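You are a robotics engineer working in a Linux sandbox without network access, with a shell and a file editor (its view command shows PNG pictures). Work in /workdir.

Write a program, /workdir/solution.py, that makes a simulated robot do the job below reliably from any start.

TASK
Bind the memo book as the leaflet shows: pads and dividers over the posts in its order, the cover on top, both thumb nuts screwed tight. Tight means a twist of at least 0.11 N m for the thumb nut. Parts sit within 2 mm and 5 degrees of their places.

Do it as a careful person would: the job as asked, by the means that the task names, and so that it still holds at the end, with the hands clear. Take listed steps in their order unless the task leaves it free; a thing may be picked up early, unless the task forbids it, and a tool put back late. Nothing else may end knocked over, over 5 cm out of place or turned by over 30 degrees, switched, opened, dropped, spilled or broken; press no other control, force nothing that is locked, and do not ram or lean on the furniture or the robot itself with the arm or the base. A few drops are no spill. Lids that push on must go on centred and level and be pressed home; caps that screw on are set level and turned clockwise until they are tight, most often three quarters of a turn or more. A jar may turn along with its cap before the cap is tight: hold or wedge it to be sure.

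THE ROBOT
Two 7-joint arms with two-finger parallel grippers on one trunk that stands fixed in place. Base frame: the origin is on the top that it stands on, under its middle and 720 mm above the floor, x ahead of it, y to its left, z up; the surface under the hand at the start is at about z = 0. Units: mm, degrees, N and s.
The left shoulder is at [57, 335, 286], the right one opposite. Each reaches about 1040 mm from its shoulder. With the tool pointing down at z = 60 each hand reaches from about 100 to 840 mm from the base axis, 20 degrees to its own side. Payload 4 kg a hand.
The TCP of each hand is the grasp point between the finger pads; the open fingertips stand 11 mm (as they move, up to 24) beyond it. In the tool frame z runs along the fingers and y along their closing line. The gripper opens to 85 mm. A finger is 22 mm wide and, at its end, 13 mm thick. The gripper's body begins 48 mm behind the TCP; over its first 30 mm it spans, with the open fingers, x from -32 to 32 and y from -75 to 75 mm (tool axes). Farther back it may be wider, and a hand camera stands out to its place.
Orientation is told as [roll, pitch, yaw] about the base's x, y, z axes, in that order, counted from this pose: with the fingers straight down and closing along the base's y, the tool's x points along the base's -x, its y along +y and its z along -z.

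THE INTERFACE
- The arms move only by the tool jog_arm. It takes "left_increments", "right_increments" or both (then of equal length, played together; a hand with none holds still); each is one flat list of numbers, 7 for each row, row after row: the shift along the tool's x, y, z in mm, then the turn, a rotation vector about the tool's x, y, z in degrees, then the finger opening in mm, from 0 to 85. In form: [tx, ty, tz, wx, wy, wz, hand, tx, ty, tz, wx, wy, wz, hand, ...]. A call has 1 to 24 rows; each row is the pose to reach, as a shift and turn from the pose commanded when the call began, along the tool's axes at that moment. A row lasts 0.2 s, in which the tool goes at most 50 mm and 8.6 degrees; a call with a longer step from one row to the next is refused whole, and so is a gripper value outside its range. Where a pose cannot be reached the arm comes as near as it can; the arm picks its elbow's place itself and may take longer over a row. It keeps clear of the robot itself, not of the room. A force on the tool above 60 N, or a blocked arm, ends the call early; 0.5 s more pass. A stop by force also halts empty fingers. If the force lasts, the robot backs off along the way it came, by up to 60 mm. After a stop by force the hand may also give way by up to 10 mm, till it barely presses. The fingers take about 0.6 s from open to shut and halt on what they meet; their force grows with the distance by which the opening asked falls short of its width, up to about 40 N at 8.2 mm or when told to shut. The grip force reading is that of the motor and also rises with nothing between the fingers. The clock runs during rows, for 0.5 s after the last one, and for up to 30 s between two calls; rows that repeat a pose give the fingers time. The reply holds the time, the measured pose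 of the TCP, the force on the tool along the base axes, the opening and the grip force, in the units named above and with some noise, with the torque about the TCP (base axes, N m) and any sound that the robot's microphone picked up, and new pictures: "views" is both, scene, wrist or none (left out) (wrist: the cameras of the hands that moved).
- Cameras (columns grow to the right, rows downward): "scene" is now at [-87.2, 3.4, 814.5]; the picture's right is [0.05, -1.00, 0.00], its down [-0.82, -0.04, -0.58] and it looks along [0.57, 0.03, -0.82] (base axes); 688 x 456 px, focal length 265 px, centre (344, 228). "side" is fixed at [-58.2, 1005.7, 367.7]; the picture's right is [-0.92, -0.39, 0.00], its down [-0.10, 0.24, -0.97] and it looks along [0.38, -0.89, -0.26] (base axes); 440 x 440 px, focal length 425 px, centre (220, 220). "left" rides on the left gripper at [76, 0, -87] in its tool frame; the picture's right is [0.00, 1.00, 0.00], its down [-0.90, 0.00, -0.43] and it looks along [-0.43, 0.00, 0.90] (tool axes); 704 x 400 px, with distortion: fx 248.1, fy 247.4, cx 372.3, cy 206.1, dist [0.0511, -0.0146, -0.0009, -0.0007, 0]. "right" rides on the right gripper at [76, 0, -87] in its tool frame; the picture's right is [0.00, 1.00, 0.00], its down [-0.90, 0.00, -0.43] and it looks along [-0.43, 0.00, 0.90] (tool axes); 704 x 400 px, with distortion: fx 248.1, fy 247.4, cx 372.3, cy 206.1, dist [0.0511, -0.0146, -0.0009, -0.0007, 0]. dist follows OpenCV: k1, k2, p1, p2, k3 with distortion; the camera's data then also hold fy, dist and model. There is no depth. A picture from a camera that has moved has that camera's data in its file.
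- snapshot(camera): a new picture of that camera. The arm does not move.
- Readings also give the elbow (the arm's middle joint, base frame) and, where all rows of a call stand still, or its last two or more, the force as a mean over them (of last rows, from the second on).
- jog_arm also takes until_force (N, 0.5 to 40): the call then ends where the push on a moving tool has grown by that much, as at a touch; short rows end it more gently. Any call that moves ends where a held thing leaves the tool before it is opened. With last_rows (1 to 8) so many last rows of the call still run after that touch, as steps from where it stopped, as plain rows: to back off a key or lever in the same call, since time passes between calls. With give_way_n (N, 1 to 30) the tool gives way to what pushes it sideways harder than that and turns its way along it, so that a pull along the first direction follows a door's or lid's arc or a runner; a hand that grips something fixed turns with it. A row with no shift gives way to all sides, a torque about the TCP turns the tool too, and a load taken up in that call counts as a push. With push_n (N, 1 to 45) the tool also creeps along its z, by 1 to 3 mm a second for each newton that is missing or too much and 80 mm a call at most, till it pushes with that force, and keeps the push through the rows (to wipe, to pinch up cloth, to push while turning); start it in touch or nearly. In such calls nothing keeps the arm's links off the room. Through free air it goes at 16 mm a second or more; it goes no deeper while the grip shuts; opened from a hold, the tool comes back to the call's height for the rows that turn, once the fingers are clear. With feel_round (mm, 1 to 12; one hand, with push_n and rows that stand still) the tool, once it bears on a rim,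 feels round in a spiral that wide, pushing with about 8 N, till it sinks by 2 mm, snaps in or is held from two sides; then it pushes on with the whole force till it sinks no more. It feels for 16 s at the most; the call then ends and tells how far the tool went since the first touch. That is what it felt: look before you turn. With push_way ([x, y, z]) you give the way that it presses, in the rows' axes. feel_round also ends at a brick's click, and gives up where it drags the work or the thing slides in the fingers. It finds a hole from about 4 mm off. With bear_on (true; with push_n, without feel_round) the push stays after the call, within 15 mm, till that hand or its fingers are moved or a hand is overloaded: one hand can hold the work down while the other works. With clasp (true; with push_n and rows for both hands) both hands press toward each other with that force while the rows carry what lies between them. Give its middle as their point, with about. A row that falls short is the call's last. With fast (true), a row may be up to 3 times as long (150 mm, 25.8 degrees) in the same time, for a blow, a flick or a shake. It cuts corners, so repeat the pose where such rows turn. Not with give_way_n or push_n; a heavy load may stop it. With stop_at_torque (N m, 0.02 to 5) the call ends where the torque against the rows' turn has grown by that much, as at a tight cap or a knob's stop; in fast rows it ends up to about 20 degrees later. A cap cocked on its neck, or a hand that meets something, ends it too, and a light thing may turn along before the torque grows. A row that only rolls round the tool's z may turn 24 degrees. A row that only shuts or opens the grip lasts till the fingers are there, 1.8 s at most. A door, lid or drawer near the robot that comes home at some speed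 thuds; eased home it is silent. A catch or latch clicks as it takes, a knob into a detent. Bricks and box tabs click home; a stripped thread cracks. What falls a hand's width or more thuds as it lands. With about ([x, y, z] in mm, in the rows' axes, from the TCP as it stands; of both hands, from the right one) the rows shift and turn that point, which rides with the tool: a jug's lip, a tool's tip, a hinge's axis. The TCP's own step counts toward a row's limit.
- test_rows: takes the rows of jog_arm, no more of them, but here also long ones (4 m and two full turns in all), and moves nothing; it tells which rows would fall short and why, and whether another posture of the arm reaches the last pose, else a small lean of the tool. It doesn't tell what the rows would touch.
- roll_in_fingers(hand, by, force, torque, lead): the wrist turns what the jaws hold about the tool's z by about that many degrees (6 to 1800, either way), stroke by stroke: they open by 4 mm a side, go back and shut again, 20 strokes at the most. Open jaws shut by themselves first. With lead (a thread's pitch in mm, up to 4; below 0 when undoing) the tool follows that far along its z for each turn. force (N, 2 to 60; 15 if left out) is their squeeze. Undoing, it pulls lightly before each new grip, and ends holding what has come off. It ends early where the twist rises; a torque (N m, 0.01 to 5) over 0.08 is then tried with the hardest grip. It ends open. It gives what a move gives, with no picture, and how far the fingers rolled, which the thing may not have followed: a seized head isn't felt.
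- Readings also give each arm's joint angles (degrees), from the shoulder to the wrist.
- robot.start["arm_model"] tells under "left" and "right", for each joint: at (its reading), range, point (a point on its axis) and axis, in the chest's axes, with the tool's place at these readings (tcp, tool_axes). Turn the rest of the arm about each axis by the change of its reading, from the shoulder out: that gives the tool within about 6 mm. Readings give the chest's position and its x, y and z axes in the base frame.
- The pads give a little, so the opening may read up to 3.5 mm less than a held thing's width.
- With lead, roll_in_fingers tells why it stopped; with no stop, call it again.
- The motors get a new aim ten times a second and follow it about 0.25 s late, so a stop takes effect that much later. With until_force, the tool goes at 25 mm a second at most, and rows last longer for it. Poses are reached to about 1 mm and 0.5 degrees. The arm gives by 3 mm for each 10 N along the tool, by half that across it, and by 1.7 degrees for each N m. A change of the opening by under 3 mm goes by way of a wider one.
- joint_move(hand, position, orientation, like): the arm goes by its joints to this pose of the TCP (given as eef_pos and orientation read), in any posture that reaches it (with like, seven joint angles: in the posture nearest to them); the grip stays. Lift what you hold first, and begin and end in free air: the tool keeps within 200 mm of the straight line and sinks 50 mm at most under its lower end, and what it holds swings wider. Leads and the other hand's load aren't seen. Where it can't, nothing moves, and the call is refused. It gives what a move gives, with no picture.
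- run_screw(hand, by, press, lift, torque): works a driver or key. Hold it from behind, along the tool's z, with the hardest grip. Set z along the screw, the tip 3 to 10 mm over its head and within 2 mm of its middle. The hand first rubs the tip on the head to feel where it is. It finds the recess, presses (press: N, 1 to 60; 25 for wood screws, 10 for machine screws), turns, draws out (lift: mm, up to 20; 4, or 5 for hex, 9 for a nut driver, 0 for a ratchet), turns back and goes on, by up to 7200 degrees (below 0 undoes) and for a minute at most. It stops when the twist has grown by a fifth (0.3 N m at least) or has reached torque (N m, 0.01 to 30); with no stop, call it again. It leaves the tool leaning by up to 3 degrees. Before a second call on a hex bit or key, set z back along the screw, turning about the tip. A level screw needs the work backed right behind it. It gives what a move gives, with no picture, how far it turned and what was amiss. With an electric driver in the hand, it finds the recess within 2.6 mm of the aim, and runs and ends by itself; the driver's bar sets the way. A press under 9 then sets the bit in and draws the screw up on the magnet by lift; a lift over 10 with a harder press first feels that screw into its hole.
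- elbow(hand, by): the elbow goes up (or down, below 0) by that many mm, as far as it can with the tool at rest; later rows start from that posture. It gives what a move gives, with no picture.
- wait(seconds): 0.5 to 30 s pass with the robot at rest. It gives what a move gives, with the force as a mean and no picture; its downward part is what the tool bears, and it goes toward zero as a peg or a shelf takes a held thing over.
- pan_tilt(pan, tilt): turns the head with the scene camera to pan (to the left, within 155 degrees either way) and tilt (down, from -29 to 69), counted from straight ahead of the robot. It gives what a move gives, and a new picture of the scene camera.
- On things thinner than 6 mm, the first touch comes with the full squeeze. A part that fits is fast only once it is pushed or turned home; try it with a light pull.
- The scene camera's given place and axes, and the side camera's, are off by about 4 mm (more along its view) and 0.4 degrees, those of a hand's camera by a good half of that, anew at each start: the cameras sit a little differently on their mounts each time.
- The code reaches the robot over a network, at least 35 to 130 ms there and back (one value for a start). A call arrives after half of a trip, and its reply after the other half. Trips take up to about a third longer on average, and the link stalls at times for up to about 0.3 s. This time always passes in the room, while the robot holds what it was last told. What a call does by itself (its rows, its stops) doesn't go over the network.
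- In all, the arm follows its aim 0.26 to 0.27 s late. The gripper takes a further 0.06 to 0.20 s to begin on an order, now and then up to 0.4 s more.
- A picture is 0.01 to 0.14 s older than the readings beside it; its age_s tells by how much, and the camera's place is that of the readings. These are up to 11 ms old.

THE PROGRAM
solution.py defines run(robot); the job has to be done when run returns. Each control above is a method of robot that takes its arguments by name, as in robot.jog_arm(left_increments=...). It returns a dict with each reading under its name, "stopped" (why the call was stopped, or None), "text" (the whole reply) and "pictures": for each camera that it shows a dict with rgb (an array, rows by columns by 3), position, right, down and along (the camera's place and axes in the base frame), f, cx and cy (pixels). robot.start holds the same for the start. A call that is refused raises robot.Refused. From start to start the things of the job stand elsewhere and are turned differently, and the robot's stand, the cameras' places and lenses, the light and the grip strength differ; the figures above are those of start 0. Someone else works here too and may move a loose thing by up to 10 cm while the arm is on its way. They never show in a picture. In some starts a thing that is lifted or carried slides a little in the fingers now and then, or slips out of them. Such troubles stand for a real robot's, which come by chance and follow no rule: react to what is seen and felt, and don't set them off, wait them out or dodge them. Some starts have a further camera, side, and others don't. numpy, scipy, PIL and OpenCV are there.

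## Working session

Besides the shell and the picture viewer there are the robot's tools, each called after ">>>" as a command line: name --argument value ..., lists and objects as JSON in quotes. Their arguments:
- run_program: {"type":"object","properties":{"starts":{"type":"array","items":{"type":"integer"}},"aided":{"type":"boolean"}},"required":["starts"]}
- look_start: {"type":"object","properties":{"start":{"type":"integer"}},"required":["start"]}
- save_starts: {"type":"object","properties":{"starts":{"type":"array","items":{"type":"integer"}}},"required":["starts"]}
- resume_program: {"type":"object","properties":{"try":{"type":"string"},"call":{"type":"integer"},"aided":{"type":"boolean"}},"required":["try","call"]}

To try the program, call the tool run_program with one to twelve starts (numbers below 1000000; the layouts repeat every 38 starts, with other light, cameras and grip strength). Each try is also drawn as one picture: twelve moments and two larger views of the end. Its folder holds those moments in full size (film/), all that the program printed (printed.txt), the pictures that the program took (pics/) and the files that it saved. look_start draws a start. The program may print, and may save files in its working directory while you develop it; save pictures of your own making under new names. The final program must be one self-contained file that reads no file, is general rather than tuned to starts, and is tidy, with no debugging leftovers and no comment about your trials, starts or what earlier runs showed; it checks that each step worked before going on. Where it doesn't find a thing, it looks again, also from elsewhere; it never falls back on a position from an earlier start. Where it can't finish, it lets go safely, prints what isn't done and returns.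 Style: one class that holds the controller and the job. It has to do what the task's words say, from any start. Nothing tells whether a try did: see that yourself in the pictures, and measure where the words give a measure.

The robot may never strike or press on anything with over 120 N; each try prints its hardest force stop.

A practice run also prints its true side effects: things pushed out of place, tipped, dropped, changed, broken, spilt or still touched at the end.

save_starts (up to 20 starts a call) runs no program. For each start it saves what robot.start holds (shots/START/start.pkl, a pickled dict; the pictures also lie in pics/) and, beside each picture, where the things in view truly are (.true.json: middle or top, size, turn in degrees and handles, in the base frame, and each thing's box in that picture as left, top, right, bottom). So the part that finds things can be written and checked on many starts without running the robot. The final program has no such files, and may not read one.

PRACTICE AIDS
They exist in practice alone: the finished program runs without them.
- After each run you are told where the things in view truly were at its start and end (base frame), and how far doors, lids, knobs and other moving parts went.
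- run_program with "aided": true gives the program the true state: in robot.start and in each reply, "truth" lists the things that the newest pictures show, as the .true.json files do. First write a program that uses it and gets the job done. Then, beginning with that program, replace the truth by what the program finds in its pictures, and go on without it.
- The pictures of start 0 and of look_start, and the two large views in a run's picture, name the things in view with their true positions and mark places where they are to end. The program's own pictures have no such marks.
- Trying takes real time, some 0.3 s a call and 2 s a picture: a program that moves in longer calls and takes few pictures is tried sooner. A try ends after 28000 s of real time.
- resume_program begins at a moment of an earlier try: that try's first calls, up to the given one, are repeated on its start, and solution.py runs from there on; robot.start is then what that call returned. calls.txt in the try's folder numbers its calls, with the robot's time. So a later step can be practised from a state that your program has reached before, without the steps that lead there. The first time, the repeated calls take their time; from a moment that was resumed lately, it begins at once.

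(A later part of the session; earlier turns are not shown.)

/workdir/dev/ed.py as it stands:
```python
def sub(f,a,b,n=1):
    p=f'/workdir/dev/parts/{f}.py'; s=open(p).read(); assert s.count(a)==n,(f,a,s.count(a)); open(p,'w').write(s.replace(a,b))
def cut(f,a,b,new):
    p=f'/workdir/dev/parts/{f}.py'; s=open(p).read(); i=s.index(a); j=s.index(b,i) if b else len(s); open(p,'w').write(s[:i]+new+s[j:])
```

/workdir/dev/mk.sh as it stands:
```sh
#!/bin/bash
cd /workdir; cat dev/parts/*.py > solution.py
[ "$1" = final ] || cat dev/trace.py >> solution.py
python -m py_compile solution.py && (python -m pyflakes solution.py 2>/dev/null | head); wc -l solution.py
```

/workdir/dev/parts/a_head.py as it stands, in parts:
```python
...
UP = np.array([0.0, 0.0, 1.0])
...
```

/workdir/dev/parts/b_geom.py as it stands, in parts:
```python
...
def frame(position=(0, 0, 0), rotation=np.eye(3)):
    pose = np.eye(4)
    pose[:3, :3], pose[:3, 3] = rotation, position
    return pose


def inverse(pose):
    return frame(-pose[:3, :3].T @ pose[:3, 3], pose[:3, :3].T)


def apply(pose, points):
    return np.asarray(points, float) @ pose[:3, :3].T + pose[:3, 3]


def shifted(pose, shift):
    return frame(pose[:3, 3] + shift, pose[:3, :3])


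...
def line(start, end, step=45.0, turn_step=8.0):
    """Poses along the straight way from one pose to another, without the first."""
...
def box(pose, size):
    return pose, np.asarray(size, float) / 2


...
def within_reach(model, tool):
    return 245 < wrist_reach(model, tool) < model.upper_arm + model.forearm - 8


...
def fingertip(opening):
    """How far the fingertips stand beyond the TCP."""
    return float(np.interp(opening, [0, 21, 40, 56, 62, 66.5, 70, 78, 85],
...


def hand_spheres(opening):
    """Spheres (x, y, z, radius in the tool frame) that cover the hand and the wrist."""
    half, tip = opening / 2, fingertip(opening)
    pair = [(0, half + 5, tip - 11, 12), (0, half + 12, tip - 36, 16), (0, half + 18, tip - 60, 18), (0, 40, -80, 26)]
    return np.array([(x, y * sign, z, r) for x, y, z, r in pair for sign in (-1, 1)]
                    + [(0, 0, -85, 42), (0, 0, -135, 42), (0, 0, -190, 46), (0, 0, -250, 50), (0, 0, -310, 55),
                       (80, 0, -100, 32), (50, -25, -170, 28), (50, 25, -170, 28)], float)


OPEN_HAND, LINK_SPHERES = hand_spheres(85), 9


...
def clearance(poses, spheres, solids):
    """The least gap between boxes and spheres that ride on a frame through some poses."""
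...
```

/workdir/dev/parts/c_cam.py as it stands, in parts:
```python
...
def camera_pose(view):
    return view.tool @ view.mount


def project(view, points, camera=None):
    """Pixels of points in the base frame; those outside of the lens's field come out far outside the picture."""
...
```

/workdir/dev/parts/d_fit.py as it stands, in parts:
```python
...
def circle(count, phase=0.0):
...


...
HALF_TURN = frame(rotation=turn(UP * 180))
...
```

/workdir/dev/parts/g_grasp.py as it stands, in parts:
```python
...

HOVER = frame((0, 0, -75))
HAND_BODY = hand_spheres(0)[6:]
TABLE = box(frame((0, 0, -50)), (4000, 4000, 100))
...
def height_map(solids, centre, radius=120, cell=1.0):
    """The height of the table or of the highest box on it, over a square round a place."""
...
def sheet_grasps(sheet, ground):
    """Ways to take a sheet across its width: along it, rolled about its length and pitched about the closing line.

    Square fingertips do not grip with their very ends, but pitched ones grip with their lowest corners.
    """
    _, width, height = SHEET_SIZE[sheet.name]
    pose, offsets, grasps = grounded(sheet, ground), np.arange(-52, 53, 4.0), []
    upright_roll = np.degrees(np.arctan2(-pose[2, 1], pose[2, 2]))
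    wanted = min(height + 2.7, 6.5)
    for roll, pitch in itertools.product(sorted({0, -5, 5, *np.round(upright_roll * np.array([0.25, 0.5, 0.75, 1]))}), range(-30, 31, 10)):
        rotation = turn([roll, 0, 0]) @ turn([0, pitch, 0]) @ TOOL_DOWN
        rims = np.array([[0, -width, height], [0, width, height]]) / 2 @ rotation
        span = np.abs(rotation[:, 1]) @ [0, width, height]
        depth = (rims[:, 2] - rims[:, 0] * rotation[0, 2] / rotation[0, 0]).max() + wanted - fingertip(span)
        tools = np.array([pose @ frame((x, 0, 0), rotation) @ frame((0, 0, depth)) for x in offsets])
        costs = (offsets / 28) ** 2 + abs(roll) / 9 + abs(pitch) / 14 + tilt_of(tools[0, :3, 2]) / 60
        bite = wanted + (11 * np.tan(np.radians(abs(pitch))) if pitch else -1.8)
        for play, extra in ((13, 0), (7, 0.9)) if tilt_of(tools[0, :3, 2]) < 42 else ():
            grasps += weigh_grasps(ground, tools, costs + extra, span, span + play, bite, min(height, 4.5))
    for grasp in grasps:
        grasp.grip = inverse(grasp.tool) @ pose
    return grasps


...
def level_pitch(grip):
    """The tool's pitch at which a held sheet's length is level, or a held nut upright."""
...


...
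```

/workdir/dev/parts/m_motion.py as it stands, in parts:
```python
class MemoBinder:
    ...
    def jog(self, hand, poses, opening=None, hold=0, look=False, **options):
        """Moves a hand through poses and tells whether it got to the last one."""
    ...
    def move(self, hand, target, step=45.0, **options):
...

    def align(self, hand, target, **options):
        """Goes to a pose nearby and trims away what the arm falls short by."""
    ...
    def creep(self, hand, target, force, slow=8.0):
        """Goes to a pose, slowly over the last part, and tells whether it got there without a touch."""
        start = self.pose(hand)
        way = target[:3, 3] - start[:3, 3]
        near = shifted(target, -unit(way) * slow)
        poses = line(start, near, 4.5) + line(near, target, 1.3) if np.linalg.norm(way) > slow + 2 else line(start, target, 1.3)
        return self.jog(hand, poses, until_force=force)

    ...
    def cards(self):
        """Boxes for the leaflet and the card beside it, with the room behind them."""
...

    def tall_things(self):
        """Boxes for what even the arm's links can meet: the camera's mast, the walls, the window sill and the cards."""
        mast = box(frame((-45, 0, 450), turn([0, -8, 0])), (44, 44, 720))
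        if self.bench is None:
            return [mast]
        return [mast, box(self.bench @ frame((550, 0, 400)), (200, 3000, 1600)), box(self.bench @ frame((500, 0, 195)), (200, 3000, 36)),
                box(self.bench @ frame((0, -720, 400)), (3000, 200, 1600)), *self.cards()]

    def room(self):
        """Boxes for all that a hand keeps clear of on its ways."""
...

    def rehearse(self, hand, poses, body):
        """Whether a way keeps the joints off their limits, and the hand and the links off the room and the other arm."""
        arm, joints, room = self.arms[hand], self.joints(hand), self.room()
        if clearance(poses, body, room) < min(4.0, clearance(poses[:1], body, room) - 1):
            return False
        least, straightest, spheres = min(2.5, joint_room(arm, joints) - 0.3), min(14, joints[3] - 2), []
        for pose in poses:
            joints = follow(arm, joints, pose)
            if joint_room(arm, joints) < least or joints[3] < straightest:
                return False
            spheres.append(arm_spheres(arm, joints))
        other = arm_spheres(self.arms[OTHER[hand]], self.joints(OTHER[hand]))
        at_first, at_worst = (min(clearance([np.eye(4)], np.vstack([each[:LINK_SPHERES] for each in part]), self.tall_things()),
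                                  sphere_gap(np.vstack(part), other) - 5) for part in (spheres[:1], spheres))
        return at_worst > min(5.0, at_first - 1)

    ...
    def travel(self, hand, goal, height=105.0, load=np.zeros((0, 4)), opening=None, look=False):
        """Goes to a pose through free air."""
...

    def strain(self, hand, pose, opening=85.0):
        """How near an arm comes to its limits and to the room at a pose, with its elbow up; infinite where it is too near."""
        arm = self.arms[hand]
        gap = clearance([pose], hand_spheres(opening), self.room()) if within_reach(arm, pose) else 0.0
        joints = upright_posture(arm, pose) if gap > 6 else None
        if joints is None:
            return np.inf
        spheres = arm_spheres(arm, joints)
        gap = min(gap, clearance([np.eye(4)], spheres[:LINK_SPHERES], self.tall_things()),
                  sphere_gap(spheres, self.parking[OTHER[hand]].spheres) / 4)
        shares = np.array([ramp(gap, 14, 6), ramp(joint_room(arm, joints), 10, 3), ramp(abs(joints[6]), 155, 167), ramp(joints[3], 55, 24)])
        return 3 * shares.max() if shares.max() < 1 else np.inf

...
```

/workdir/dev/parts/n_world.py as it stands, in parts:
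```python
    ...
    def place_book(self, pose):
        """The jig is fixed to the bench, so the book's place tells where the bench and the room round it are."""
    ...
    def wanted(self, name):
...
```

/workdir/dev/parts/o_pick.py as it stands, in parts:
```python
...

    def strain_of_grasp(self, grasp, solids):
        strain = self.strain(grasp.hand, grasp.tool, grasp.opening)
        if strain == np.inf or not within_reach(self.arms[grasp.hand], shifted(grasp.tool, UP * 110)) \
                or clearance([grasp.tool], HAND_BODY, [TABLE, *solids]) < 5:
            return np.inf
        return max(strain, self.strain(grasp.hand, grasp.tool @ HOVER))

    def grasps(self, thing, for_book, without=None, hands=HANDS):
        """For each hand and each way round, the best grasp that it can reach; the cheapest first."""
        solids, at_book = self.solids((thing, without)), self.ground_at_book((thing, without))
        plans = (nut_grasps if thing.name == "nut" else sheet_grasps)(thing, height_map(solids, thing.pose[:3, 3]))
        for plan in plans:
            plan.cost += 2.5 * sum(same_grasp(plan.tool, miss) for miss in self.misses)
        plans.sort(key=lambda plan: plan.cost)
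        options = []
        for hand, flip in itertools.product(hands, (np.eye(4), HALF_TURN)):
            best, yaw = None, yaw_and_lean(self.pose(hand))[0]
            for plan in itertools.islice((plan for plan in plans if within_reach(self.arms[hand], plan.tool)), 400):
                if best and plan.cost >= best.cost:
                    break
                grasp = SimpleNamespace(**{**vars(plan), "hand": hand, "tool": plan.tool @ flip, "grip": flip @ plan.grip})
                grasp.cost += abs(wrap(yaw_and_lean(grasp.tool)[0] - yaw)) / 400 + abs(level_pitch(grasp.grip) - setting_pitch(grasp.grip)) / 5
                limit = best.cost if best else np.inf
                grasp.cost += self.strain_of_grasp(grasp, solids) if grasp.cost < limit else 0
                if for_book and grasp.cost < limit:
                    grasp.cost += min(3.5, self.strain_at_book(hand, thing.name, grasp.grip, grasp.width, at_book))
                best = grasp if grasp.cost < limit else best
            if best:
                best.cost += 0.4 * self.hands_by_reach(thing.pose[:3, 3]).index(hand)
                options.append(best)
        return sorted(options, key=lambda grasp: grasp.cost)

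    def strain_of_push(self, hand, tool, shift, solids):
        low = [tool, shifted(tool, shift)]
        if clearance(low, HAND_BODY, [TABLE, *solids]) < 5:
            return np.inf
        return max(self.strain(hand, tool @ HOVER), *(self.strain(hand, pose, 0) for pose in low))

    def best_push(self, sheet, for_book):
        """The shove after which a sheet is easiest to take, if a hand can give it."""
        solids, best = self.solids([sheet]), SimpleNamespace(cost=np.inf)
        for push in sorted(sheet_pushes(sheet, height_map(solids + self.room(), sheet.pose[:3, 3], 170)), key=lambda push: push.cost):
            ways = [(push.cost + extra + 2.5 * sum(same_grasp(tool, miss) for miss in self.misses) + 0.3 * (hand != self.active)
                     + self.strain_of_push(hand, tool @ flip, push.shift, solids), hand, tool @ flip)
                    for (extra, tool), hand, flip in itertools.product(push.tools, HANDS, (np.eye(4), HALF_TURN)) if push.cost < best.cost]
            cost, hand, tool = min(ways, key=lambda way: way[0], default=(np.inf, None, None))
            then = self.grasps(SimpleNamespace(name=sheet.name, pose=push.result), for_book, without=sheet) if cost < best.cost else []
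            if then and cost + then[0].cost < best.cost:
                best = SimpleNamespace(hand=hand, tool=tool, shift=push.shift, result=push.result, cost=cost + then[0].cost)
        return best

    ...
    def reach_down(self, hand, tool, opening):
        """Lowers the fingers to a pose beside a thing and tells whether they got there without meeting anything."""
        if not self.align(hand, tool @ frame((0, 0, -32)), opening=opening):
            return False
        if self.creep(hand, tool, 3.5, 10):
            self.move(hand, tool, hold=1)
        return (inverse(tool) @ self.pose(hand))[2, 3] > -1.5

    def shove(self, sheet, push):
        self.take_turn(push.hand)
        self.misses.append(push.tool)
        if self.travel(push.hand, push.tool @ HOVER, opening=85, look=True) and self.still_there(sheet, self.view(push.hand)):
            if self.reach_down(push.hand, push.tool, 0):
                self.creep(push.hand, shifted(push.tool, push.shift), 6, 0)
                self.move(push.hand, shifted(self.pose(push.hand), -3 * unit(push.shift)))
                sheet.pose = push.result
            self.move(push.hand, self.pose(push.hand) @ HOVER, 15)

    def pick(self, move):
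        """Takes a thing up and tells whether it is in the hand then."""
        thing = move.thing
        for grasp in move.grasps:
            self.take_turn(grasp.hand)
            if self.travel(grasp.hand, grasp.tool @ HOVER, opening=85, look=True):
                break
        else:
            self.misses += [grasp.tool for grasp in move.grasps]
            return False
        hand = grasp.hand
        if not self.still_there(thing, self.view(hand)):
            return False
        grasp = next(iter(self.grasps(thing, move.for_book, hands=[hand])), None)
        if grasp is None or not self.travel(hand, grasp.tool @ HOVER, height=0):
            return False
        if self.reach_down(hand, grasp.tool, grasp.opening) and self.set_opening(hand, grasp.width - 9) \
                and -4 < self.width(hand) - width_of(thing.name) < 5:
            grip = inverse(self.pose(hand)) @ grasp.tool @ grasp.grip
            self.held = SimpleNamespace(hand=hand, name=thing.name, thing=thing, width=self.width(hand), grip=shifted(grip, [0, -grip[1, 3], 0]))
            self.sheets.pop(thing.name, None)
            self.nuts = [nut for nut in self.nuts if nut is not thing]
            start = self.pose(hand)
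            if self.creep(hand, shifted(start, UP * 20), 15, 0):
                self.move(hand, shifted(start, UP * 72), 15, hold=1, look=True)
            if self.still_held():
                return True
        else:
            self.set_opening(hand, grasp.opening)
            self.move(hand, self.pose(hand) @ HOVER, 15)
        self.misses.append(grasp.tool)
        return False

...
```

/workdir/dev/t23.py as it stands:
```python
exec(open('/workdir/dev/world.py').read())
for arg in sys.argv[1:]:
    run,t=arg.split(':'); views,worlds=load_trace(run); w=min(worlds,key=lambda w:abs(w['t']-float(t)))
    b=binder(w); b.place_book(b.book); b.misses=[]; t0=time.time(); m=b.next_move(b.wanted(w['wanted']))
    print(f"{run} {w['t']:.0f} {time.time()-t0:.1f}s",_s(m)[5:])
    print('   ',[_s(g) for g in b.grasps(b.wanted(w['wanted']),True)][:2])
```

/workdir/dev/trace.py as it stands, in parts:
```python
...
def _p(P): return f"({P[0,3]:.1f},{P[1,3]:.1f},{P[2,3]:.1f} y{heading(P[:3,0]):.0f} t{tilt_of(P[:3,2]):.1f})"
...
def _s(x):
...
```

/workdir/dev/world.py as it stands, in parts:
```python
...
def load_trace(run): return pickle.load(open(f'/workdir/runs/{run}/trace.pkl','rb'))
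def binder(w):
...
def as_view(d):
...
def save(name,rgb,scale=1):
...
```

```bash
cd /workdir && cat > dev/t24.py <<'E'
exec(open('/workdir/dev/world.py').read())
views,_=load_trace('016_start0')
ims=[]
for d in views:
    if d['camera']!='side': continue
    if d['w']<70 and len(ims)>=4 and 0: continue
    v=as_view(d); sc=2; im=cv2.resize(v.rgb,None,fx=sc,fy=sc,interpolation=cv2.INTER_CUBIC)
    cam=camera_pose(v)
    for s in hand_spheres(d['w']):
        c=apply(d['hand'],s[:3]); p=project(v,c)*sc+(sc-1)/2; dep=(c-cam[:3,3])@cam[:3,2]
        cv2.circle(im,(int(p[0]),int(p[1])),int(s[3]/dep*v.lens[0,0]*sc),(0,255,0),1,cv2.LINE_AA)
    p=(project(v,apply(d['hand'],[0,0,-140]))*sc).astype(int)
    ims.append(im[max(0,p[1]-260):max(0,p[1]-260)+540,p[0]-170:p[0]+170])
save('hand',np.hstack([ims[0],ims[2],ims[5],ims[7]]))
E
python dev/t24.py
```

```text
(no output)
```

View /workdir/v/hand.png

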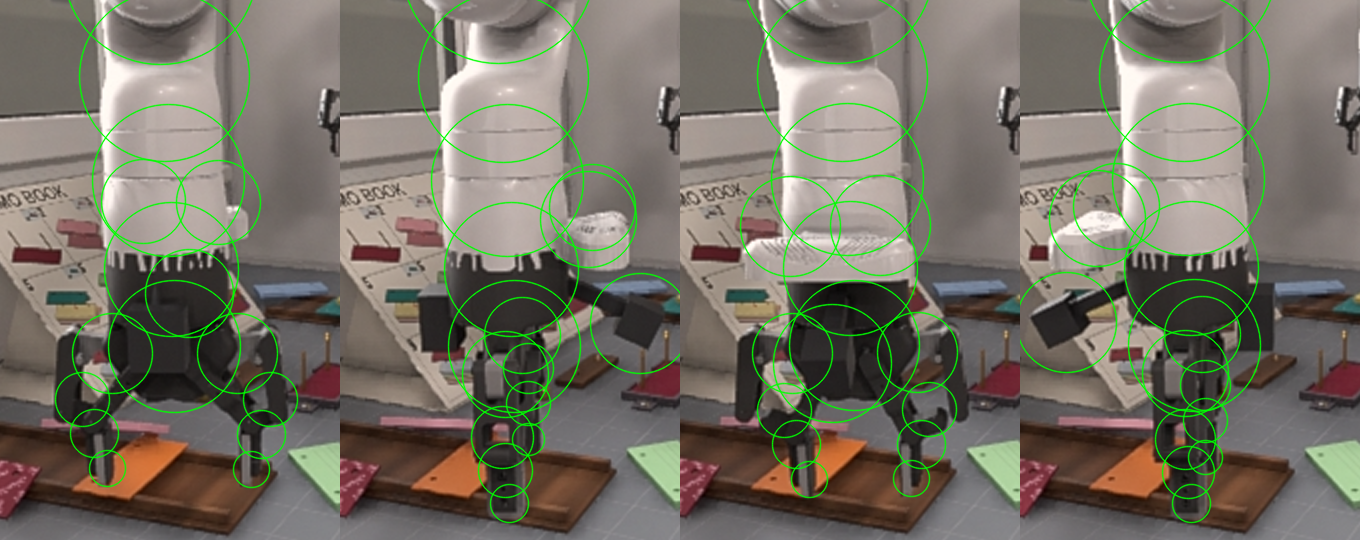

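```bash
cd /workdir && python - <<'E'
exec(open('/workdir/dev/ed.py').read())
cut('b_geom','def hand_spheres','OPEN_HAND,','''def hand_spheres(opening):
    """Spheres (x, y, z, radius in the tool frame) that cover the fingers, then the hand with its cameras and the wrist."""
    half, tip = opening / 2, fingertip(opening)
    pairs = [(0, half + 5, tip - 11, 12), (0, half + 12, tip - 36, 16), (0, half + 18, tip - 60, 18),
             (0, 40 + half / 2.4, -55, 17), (0, 40 + half / 2.8, -80, 21), (57, 27, -153, 25)]
    return np.array([(x, y * sign, z, r) for x, y, z, r in pairs for sign in (-1, 1)]
                    + [(0, 0, z, 39) for z in range(-85, -240, -25)]
                    + [(0, 0, -265, 47), (0, 0, -310, 55), (80, 0, -102, 25), (-38, 0, -105, 24)], float)


''')
sub('m_motion','''    def tall_things(self):''','''    def sill(self):
        return box(self.bench @ frame((500, 0, 195)), (200, 3000, 36))

    def tall_things(self):''')
sub('m_motion','''box(self.bench @ frame((500, 0, 195)), (200, 3000, 36)),
                box(self.bench @ frame((0, -720, 400)), (3000, 200, 1600)), *self.cards()]''','''box(self.bench @ frame((0, -720, 400)), (3000, 200, 1600)),
                self.sill(), *self.cards()]''')
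sub('m_motion','''    def rehearse(self''','''    def drawn_back(self, pose):
        """A tool pose, moved toward the robot as far as the window sill needs it."""
        while clearance([pose], OPEN_HAND, [self.sill()]) < 18:
            pose = shifted(pose, -15 * self.bench[:3, 0])
        return pose

    def hover(self, tool):
        """The pose from which a hand comes down to a low one."""
        return self.drawn_back(tool @ frame((0, 0, -75)))

    def rehearse(self''')
sub('m_motion','min(4.0, clearance(poses[:1], body, room) - 1)','min(9.0, clearance([poses[0], poses[-1]], body, room) - 1)')
sub('g_grasp','HOVER = frame((0, 0, -75))','APPROACH = frame((0, 0, -32))')
cut('o_pick','    def strain_of_grasp','    def grasps','''    def strain_of_descent(self, hand, tool, opening, solids):
        """The strain with which a hand comes down to a pose among the things on the table; infinite where it cannot."""
        strain = self.strain(hand, tool, opening)
        if strain == np.inf or not within_reach(self.arms[hand], shifted(tool, UP * 110)) or clearance([tool], HAND_BODY, [TABLE, *solids]) < 5:
            return np.inf
        hover = self.hover(tool)
        way = line(hover, tool @ APPROACH, 15) + line(tool @ APPROACH, tool, 15)
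        return max(strain, self.strain(hand, hover)) if clearance(way, hand_spheres(opening), self.room()) > 6 else np.inf

''')
sub('o_pick','self.strain_of_grasp(grasp, solids) if','self.strain_of_descent(hand, grasp.tool, grasp.opening, solids) if')
cut('o_pick','    def strain_of_push','    def best_push','''    def strain_of_push(self, hand, tool, shift, solids):
        return max(self.strain_of_descent(hand, pose, 0, solids) for pose in (tool, shifted(tool, shift)))

''')
sub('o_pick','self.align(hand, tool @ frame((0, 0, -32)), opening=opening)','self.align(hand, tool @ APPROACH, opening=opening)')
sub('o_pick','''    def shove(self''','''    def withdraw(self, hand):
        """Takes empty fingers back up from among the things."""
        low = self.pose(hand)
        self.jog(hand, line(low, low @ APPROACH, 15) + line(low @ APPROACH, self.hover(low), 15))

    def shove(self''')
sub('o_pick','self.travel(push.hand, push.tool @ HOVER, opening','self.travel(push.hand, self.hover(push.tool), opening')
sub('o_pick','self.move(push.hand, self.pose(push.hand) @ HOVER, 15)','self.withdraw(push.hand)')
sub('o_pick','self.travel(grasp.hand, grasp.tool @ HOVER, opening','self.travel(grasp.hand, self.hover(grasp.tool), opening')
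sub('o_pick','self.travel(hand, grasp.tool @ HOVER, height=0)','self.travel(hand, self.hover(grasp.tool), height=0)')
sub('o_pick','self.move(hand, shifted(start, UP * 72), 15, hold=1, look=True)','self.move(hand, self.drawn_back(shifted(start, UP * 72)), 15, hold=1, look=True)')
sub('o_pick','self.move(hand, self.pose(hand) @ HOVER, 15)','self.withdraw(hand)')
E
grep -n HOVER dev/parts/*.py; python dev/t24.py; python dev/t23.py 015_start127:362.7 015_start43:510.7 015_start41:635; grep -n "bring nut\|next move\[nut" runs/015_start40/log.txt | cut -c1-200
```

```text
015_start127 363 12.7s green(84.0,-111.5,4.1 y82 t0.5) s0.86 book=False [] push[l<127.6,-117.8,30.9 y172 t0> c6.4 by[-35.   5.   0.] to(54.3,-107.1,4.0 y82 t0.0)]]
    ['grasp[l<83.5,-102.9,24.5 y82 t11> c11.2 u8 p-10 r-5 o69 b2.2]', 'grasp[l<77.1,-158.8,27.7 y-98 t10> c21.3 u-48 p-10 r0 o63 b1.6]']
015_start43 511 0.7s cover(666.1,325.0,5.9 y-134 t4.2) s0.92 book=True [] ]
    []
015_start41 635 2.1s cover(623.4,-29.3,5.1 y74 t4.8) s0.94 book=False [] push[l<594.2,-93.8,28.9 y74 t35> c10.0 by[17. 58.  0.] to(639.0,23.5,1.5 y74 t0.0)]]
    []
203: 539.6  bring nut start_nut
204: 539.6   next move[nut(355.8,25.4,7.1 y0 t0.0) s0.88 book=True ['l0.0', 'l0.2', 'r0.4', 'r0.5'] grasp[l<355.8,25.4,27.7 y90 t0> c0.0 u0 p-0 r0 o41 b11.0]] 0.3s
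206: 543.7   next move[nut(356.9,25.5,7.3 y-0 t0.0) s0.80 book=True ['l0.0', 'l0.2', 'r0.4', 'r0.5'] grasp[l<356.9,25.5,28.0 y90 t0> c0.0 u-0 p0 r-0 o41 b11.0]] 0.3s
227: 759.8  bring nut start_nut
228: 759.8   next move[nut(626.3,131.3,7.5 y-0 t0.0) s0.85 book=True ['l4.7'] grasp[l<623.7,135.9,27.4 y-60 t15> c4.7 u-3 p-15 r-0 o41 b11.0]] 0.3s
230: 771.6   next move[nut(627.0,132.5,7.4 y0 t0.0) s0.60 book=True ['l4.8'] grasp[l<628.4,137.7,27.3 y-105 t15> c4.8 u1 p-15 r0 o41 b11.0]] 0.3s
232: 784.8   next move[nut(626.5,132.5,7.4 y-0 t0.0) s0.87 book=True ['l4.6'] grasp[l<623.9,137.1,27.3 y-60 t15> c4.6 u-3 p-15 r-0 o41 b11.0]] 0.3s
240: 805.7   next move[nut(626.5,132.4,7.4 y-0 t0.0) s0.87 book=True ['l4.6'] grasp[l<625.1,137.6,27.3 y-75 t15> c4.6 u-1 p-15 r-0 o41 b11.0]] 0.3s
242: 812.4   next move[nut(702.7,158.9,7.4 y-0 t0.0) s0.91 book=True ['l9.0'] grasp[l<694.3,163.7,25.6 y-30 t28> c9.0 u-8 p-28 r0 o41 b10.0]] 0.2s
257: 845.5   next move[nut(409.4,44.6,7.5 y0 t0.0) s0.91 book=True ['l0.1', 'l0.1', 'r0.4', 'r0.5'] grasp[l<409.4,44.6,28.1 y0 t0> c0.1 u0 p0 r0 o41 b11.0]] 0.5s
260: 861.5   next move[nut(411.2,43.5,7.2 y-0 t0.0) s0.86 book=True ['l0.0', 'l0.3', 'r0.4', 'r0.5'] grasp[l<411.2,43.5,27.8 y30 t0> c0.0 u-0 p0 r-0 o41 b11.0]] 0.4s
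```

```bash
cd /workdir && cat > dev/t25.py <<'E'
exec(open('/workdir/dev/world.py').read())
run,t=sys.argv[1].split(':'); views,worlds=load_trace(run); w=min(worlds,key=lambda w:abs(w['t']-float(t)))
b=binder(w); b.place_book(b.book); b.misses=[]; thing=b.wanted(w['wanted'])
print(_s(thing), [_s(x) for x in b.boards], _p(b.leaflet))
solids=b.solids((thing,)); plans=sorted((nut_grasps if thing.name=='nut' else sheet_grasps)(thing,height_map(solids,thing.pose[:3,3])),key=lambda p:p.cost)
print(len(plans)); seen=set()
names=['mast','wall','side','sill','leaf','card','beads','f1','f2','s1','s2']
for p in plans:
    key=(round(level_pitch(p.grip)/10),round(inverse(p.grip)[0,3]/12))
    if key in seen: continue
    seen.add(key)
    for flip in (np.eye(4),HALF_TURN):
        g=SimpleNamespace(**{**vars(p),'hand':sys.argv[2],'tool':p.tool@flip,'grip':flip@p.grip})
        cl=[clearance([g.tool],hand_spheres(g.opening),[s]) for s in b.room()]; i=np.argmin(cl)
        if cl[i]>-8: print(_s(g),names[i],f'{cl[i]:.0f} strain {b.strain(g.hand,g.tool,g.opening):.1f} hover {b.strain(g.hand,b.hover(g.tool)):.1f} desc {b.strain_of_descent(g.hand,g.tool,g.opening,solids):.1f} body {clearance([g.tool], HAND_BODY, [TABLE, *solids]):.0f}')
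E
python dev/t25.py 015_start43:510.7 left; python dev/t25.py 015_start41:635 right
```

```text
cover(666.1,325.0,5.9 y-134 t4.2) s0.92 ['rest(470.5,301.3,3.0 y0 t0.0) s0.00', 'rest(383.1,-296.1,3.0 y-2 t0.0) s0.00', 'nut board(400.2,30.3,4.0 y90 t0.0) s0.00'] (481.8,6.9,0.0 y-2 t0.0)
1089
grasp[l<674.1,331.9,22.8 y45 t17> c2.5 u-10 p-20 r0 o71 b5.5] leaf -0 strain inf hover 0.0 desc inf body 42
grasp[l<679.5,338.2,21.4 y45 t17> c3.1 u-18 p-20 r-2 o71 b5.4] sill 3 strain inf hover 0.0 desc inf body 40
grasp[l<637.5,294.6,26.5 y-135 t17> c3.8 u43 p20 r-0 o71 b5.2] sill -4 strain inf hover inf desc inf body 46
grasp[l<642.9,299.9,27.0 y-135 t27> c3.8 u35 p30 r-0 o71 b5.0] leaf -0 strain inf hover inf desc inf body 42
grasp[l<630.8,287.9,24.7 y45 t4> c4.2 u52 p-0 r0 o71 b2.8] leaf -4 strain inf hover 0.0 desc inf body 49
grasp[l<679.6,338.3,22.0 y45 t27> c4.3 u-18 p-30 r-2 o71 b5.6] leaf -6 strain inf hover 0.0 desc inf body 33
grasp[l<637.4,294.4,27.0 y-135 t27> c4.4 u43 p30 r-0 o71 b5.5] leaf -5 strain inf hover inf desc inf body 41
grasp[l<671.3,329.1,22.8 y45 t17> c4.8 u-6 p-20 r0 o71 b5.7] leaf -3 strain inf hover 0.0 desc inf body 43
grasp[l<639.3,296.5,24.7 y45 t4> c4.9 u40 p-0 r0 o71 b2.2] sill -2 strain inf hover 0.0 desc inf body 51
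grasp[l<629.2,286.2,26.5 y-135 t17> c5.0 u54 p20 r-0 o71 b5.9] leaf -3 strain inf hover inf desc inf body 43
grasp[l<687.8,347.1,21.4 y46 t27> c5.5 u-30 p-30 r-3 o71 b5.0] leaf 4 strain inf hover 0.0 desc inf body 33
grasp[l<647.8,304.8,28.6 y-135 t27> c6.0 u28 p30 r-0 o71 b2.8] leaf 3 strain inf hover inf desc inf body 46
cover(623.4,-29.3,5.1 y74 t4.8) s0.94 ['rest(423.9,-5.6,3.0 y-8 t0.0) s0.00', 'rest(277.2,-545.0,3.0 y2 t0.0) s0.00', 'nut board(397.8,-320.8,4.0 y89 t0.0) s0.00'] (461.7,-325.9,0.0 y-2 t0.0)
394
grasp[r<624.9,-30.1,24.1 y74 t12> c3.0 u-1 p10 r-0 o71 b2.6] sill 1 strain inf hover 0.6 desc inf body 52
grasp[r<624.1,-33.0,24.2 y-107 t11> c3.2 u-4 p10 r0 o71 b2.5] sill -7 strain inf hover 0.0 desc inf body 58
grasp[r<628.3,-18.5,24.1 y74 t12> c3.2 u12 p10 r-0 o71 b2.5] sill -2 strain inf hover 0.9 desc inf body 48
grasp[r<622.7,-37.7,24.3 y74 t12> c3.5 u-8 p10 r-0 o71 b2.4] leaf -3 strain inf hover 0.8 desc inf body 56
grasp[r<621.8,-40.7,24.4 y-107 t11> c3.7 u-12 p10 r0 o71 b2.3] sill -5 strain inf hover 0.6 desc inf body 56
grasp[r<630.5,-11.0,23.3 y74 t12> c3.7 u19 p10 r-0 o71 b2.4] sill -4 strain inf hover 1.2 desc inf body 46
grasp[r<619.6,-48.3,24.4 y-107 t11> c3.9 u-20 p10 r0 o71 b2.4] leaf -7 strain inf hover 2.2 desc inf body 52
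grasp[r<619.3,-49.3,24.3 y-106 t12> c3.9 u-20 p-10 r0 o71 b2.5] sill -7 strain inf hover 0.5 desc inf body 58
grasp[r<628.7,-17.7,24.9 y-107 t20> c4.0 u12 p20 r-0 o71 b2.7] sill -4 strain inf hover inf desc inf body 56
grasp[r<622.8,-37.6,25.3 y74 t21> c4.2 u-8 p20 r-0 o71 b2.6] sill -8 strain inf hover 2.4 desc inf body 50
grasp[r<622.8,-37.6,25.3 y-106 t21> c4.2 u-8 p-20 r0 o71 b2.6] sill -8 strain inf hover 2.4 desc inf body 50
grasp[r<619.5,-49.1,25.5 y74 t21> c5.2 u-20 p20 r-0 o71 b2.4] sill -5 strain inf hover 1.9 desc inf body 56
grasp[r<619.5,-49.1,25.5 y-106 t21> c5.2 u-20 p-20 r0 o71 b2.4] sill -5 strain inf hover 1.9 desc inf body 56
grasp[r<615.9,-60.7,24.6 y-106 t12> c5.3 u-32 p-10 r0 o71 b2.4] sill -5 strain inf hover 0.2 desc inf body 55
grasp[r<616.1,-60.7,25.5 y74 t21> c6.0 u-32 p20 r-0 o71 b2.6] leaf -6 strain inf hover 2.1 desc inf body 57
grasp[r<616.1,-60.7,25.5 y-106 t21> c6.0 u-32 p-20 r0 o71 b2.6] sill -1 strain inf hover 1.5 desc inf body 57
```

```bash
cd /workdir && python - <<'E'
exec(open('/workdir/dev/ed.py').read())
cut('m_motion','    def drawn_back','    def rehearse','''    def hover(self, tool):
        """The pose from which a hand comes down to a low one; out from under the window sill."""
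        pose = tool @ frame((0, 0, -75))
        while clearance([shifted(pose, UP * z) for z in (0, 30, 60)], OPEN_HAND, [self.sill()]) < 15:
            pose = shifted(pose, -15 * self.bench[:3, 0])
        return pose

    def way_up(self, low):
        """Two poses by which a hand rises from a low one: straight up, or the way it came where the room is near."""
        if clearance(line(low, shifted(low, UP * 120), 20), OPEN_HAND, self.room()) > 12:
            return shifted(low, UP * 20), shifted(low, UP * 72)
        return low @ APPROACH, self.hover(low)

''')
sub('m_motion','''    def strain(self, hand, pose, opening=85.0):''','''    def strain(self, hand, pose, opening=85.0, by_feel=False):''')
sub('m_motion','''self.room()) if within_reach(arm, pose) else 0.0''','''self.room()) + 6 * by_feel if within_reach(arm, pose) else 0.0''')
sub('o_pick','strain = self.strain(hand, tool, opening)\n','strain = self.strain(hand, tool, opening, by_feel=True)\n')
sub('o_pick','hand_spheres(opening), self.room()) > 6 else','hand_spheres(opening), self.room()) > 0 else')
sub('o_pick','self.align(hand, tool @ APPROACH, opening=opening)','self.align(hand, tool @ APPROACH, opening=opening, until_force=6)')
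sub('o_pick','''        low = self.pose(hand)
        self.jog(hand, line(low, low @ APPROACH, 15) + line(low @ APPROACH, self.hover(low), 15))''','''        clear, high = self.way_up(self.pose(hand))
        self.jog(hand, line(self.pose(hand), clear, 15) + line(clear, high, 15))''')
sub('o_pick','''            start = self.pose(hand)
            if self.creep(hand, shifted(start, UP * 20), 15, 0):
                self.move(hand, self.drawn_back(shifted(start, UP * 72)), 15, hold=1, look=True)''','''            clear, high = self.way_up(self.pose(hand))
            if self.creep(hand, clear, 15, 0):
                self.move(hand, high, 15, hold=1, look=True)''')
sub('g_grasp','sorted({0, -5, 5, *np','sorted({0, -2.5, 2.5, -5, 5, *np')
E
python dev/t23.py 015_start127:362.7 015_start43:510.7 015_start43:531.5 015_start41:635 015_start41:661.5 015_start40:759.8 015_start40:812.4
```

```text
015_start127 363 20.5s green(84.0,-111.5,4.1 y82 t0.5) s0.86 book=False [] push[l<127.6,-117.8,30.9 y172 t0> c6.4 by[-35.   5.   0.] to(54.3,-107.1,4.0 y82 t0.0)]]
    ['grasp[r<87.5,-87.5,27.7 y-98 t10> c10.2 u24 p-10 r0 o69 b1.6]', 'grasp[l<83.5,-102.9,24.5 y82 t11> c11.2 u8 p-10 r-5 o69 b2.2]']
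015_start43 511 0.9s cover(666.1,325.0,5.9 y-134 t4.2) s0.92 book=True ['l6.9'] grasp[l<673.1,333.0,22.2 y46 t17> c6.9 u-10 p-20 r-5 o71 b3.4]]
    ['grasp[l<673.1,333.0,22.2 y46 t17> c6.9 u-10 p-20 r-5 o71 b3.4]']
015_start43 532 1.1s cover(666.1,325.0,5.0 y-134 t3.4) s0.93 book=True ['l7.8'] grasp[l<673.7,332.9,21.0 y46 t17> c7.8 u-10 p-20 r-2 o71 b5.7]]
    ['grasp[l<673.7,332.9,21.0 y46 t17> c7.8 u-10 p-20 r-2 o71 b5.7]']
015_start41 635 2.8s cover(623.4,-29.3,5.1 y74 t4.8) s0.94 book=False [] push[l<594.2,-93.8,28.9 y74 t35> c7.7 by[17. 58.  0.] to(639.0,23.5,1.5 y74 t0.0)]]
    ['grasp[l<624.9,-30.1,24.1 y74 t12> c9.1 u-1 p10 r-0 o71 b2.6]', 'grasp[r<624.9,-30.1,24.1 y74 t12> c9.4 u-1 p10 r-0 o71 b2.6]']
015_start41 662 2.9s cover(624.0,-29.5,4.0 y74 t4.8) s0.94 book=True ['r8.3', 'l8.8'] grasp[r<624.4,-34.0,24.4 y74 t12> c8.3 u-5 p10 r-0 o71 b2.7]]
    ['grasp[r<624.4,-34.0,24.4 y74 t12> c8.3 u-5 p10 r-0 o71 b2.7]', 'grasp[l<624.4,-34.0,24.4 y74 t12> c8.8 u-5 p10 r-0 o71 b2.7]']
015_start40 760 0.3s nut(626.3,131.3,7.5 y-0 t0.0) s0.85 book=True ['l4.7', 'l8.1'] grasp[l<623.7,135.9,27.4 y-60 t15> c4.7 u-3 p-15 r-0 o41 b11.0]]
    ['grasp[l<623.7,135.9,27.4 y-60 t15> c4.7 u-3 p-15 r-0 o41 b11.0]', 'grasp[l<619.5,138.1,25.7 y135 t28> c8.1 u-7 p28 r0 o41 b10.2]']
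015_start40 812 0.2s nut(702.7,158.9,7.4 y-0 t0.0) s0.91 book=True ['l6.5'] grasp[l<694.3,163.7,25.6 y-30 t28> c6.5 u-8 p-28 r0 o41 b10.0]]
    ['grasp[l<694.3,163.7,25.6 y-30 t28> c6.5 u-8 p-28 r0 o41 b10.0]']
```

```bash
cd /workdir && dev/mk.sh && nproc && free -g | head -2
```

```text
2161 solution.py
2
               total        used        free      shared  buff/cache   available
Mem:               3           0           3           0           0           3
```

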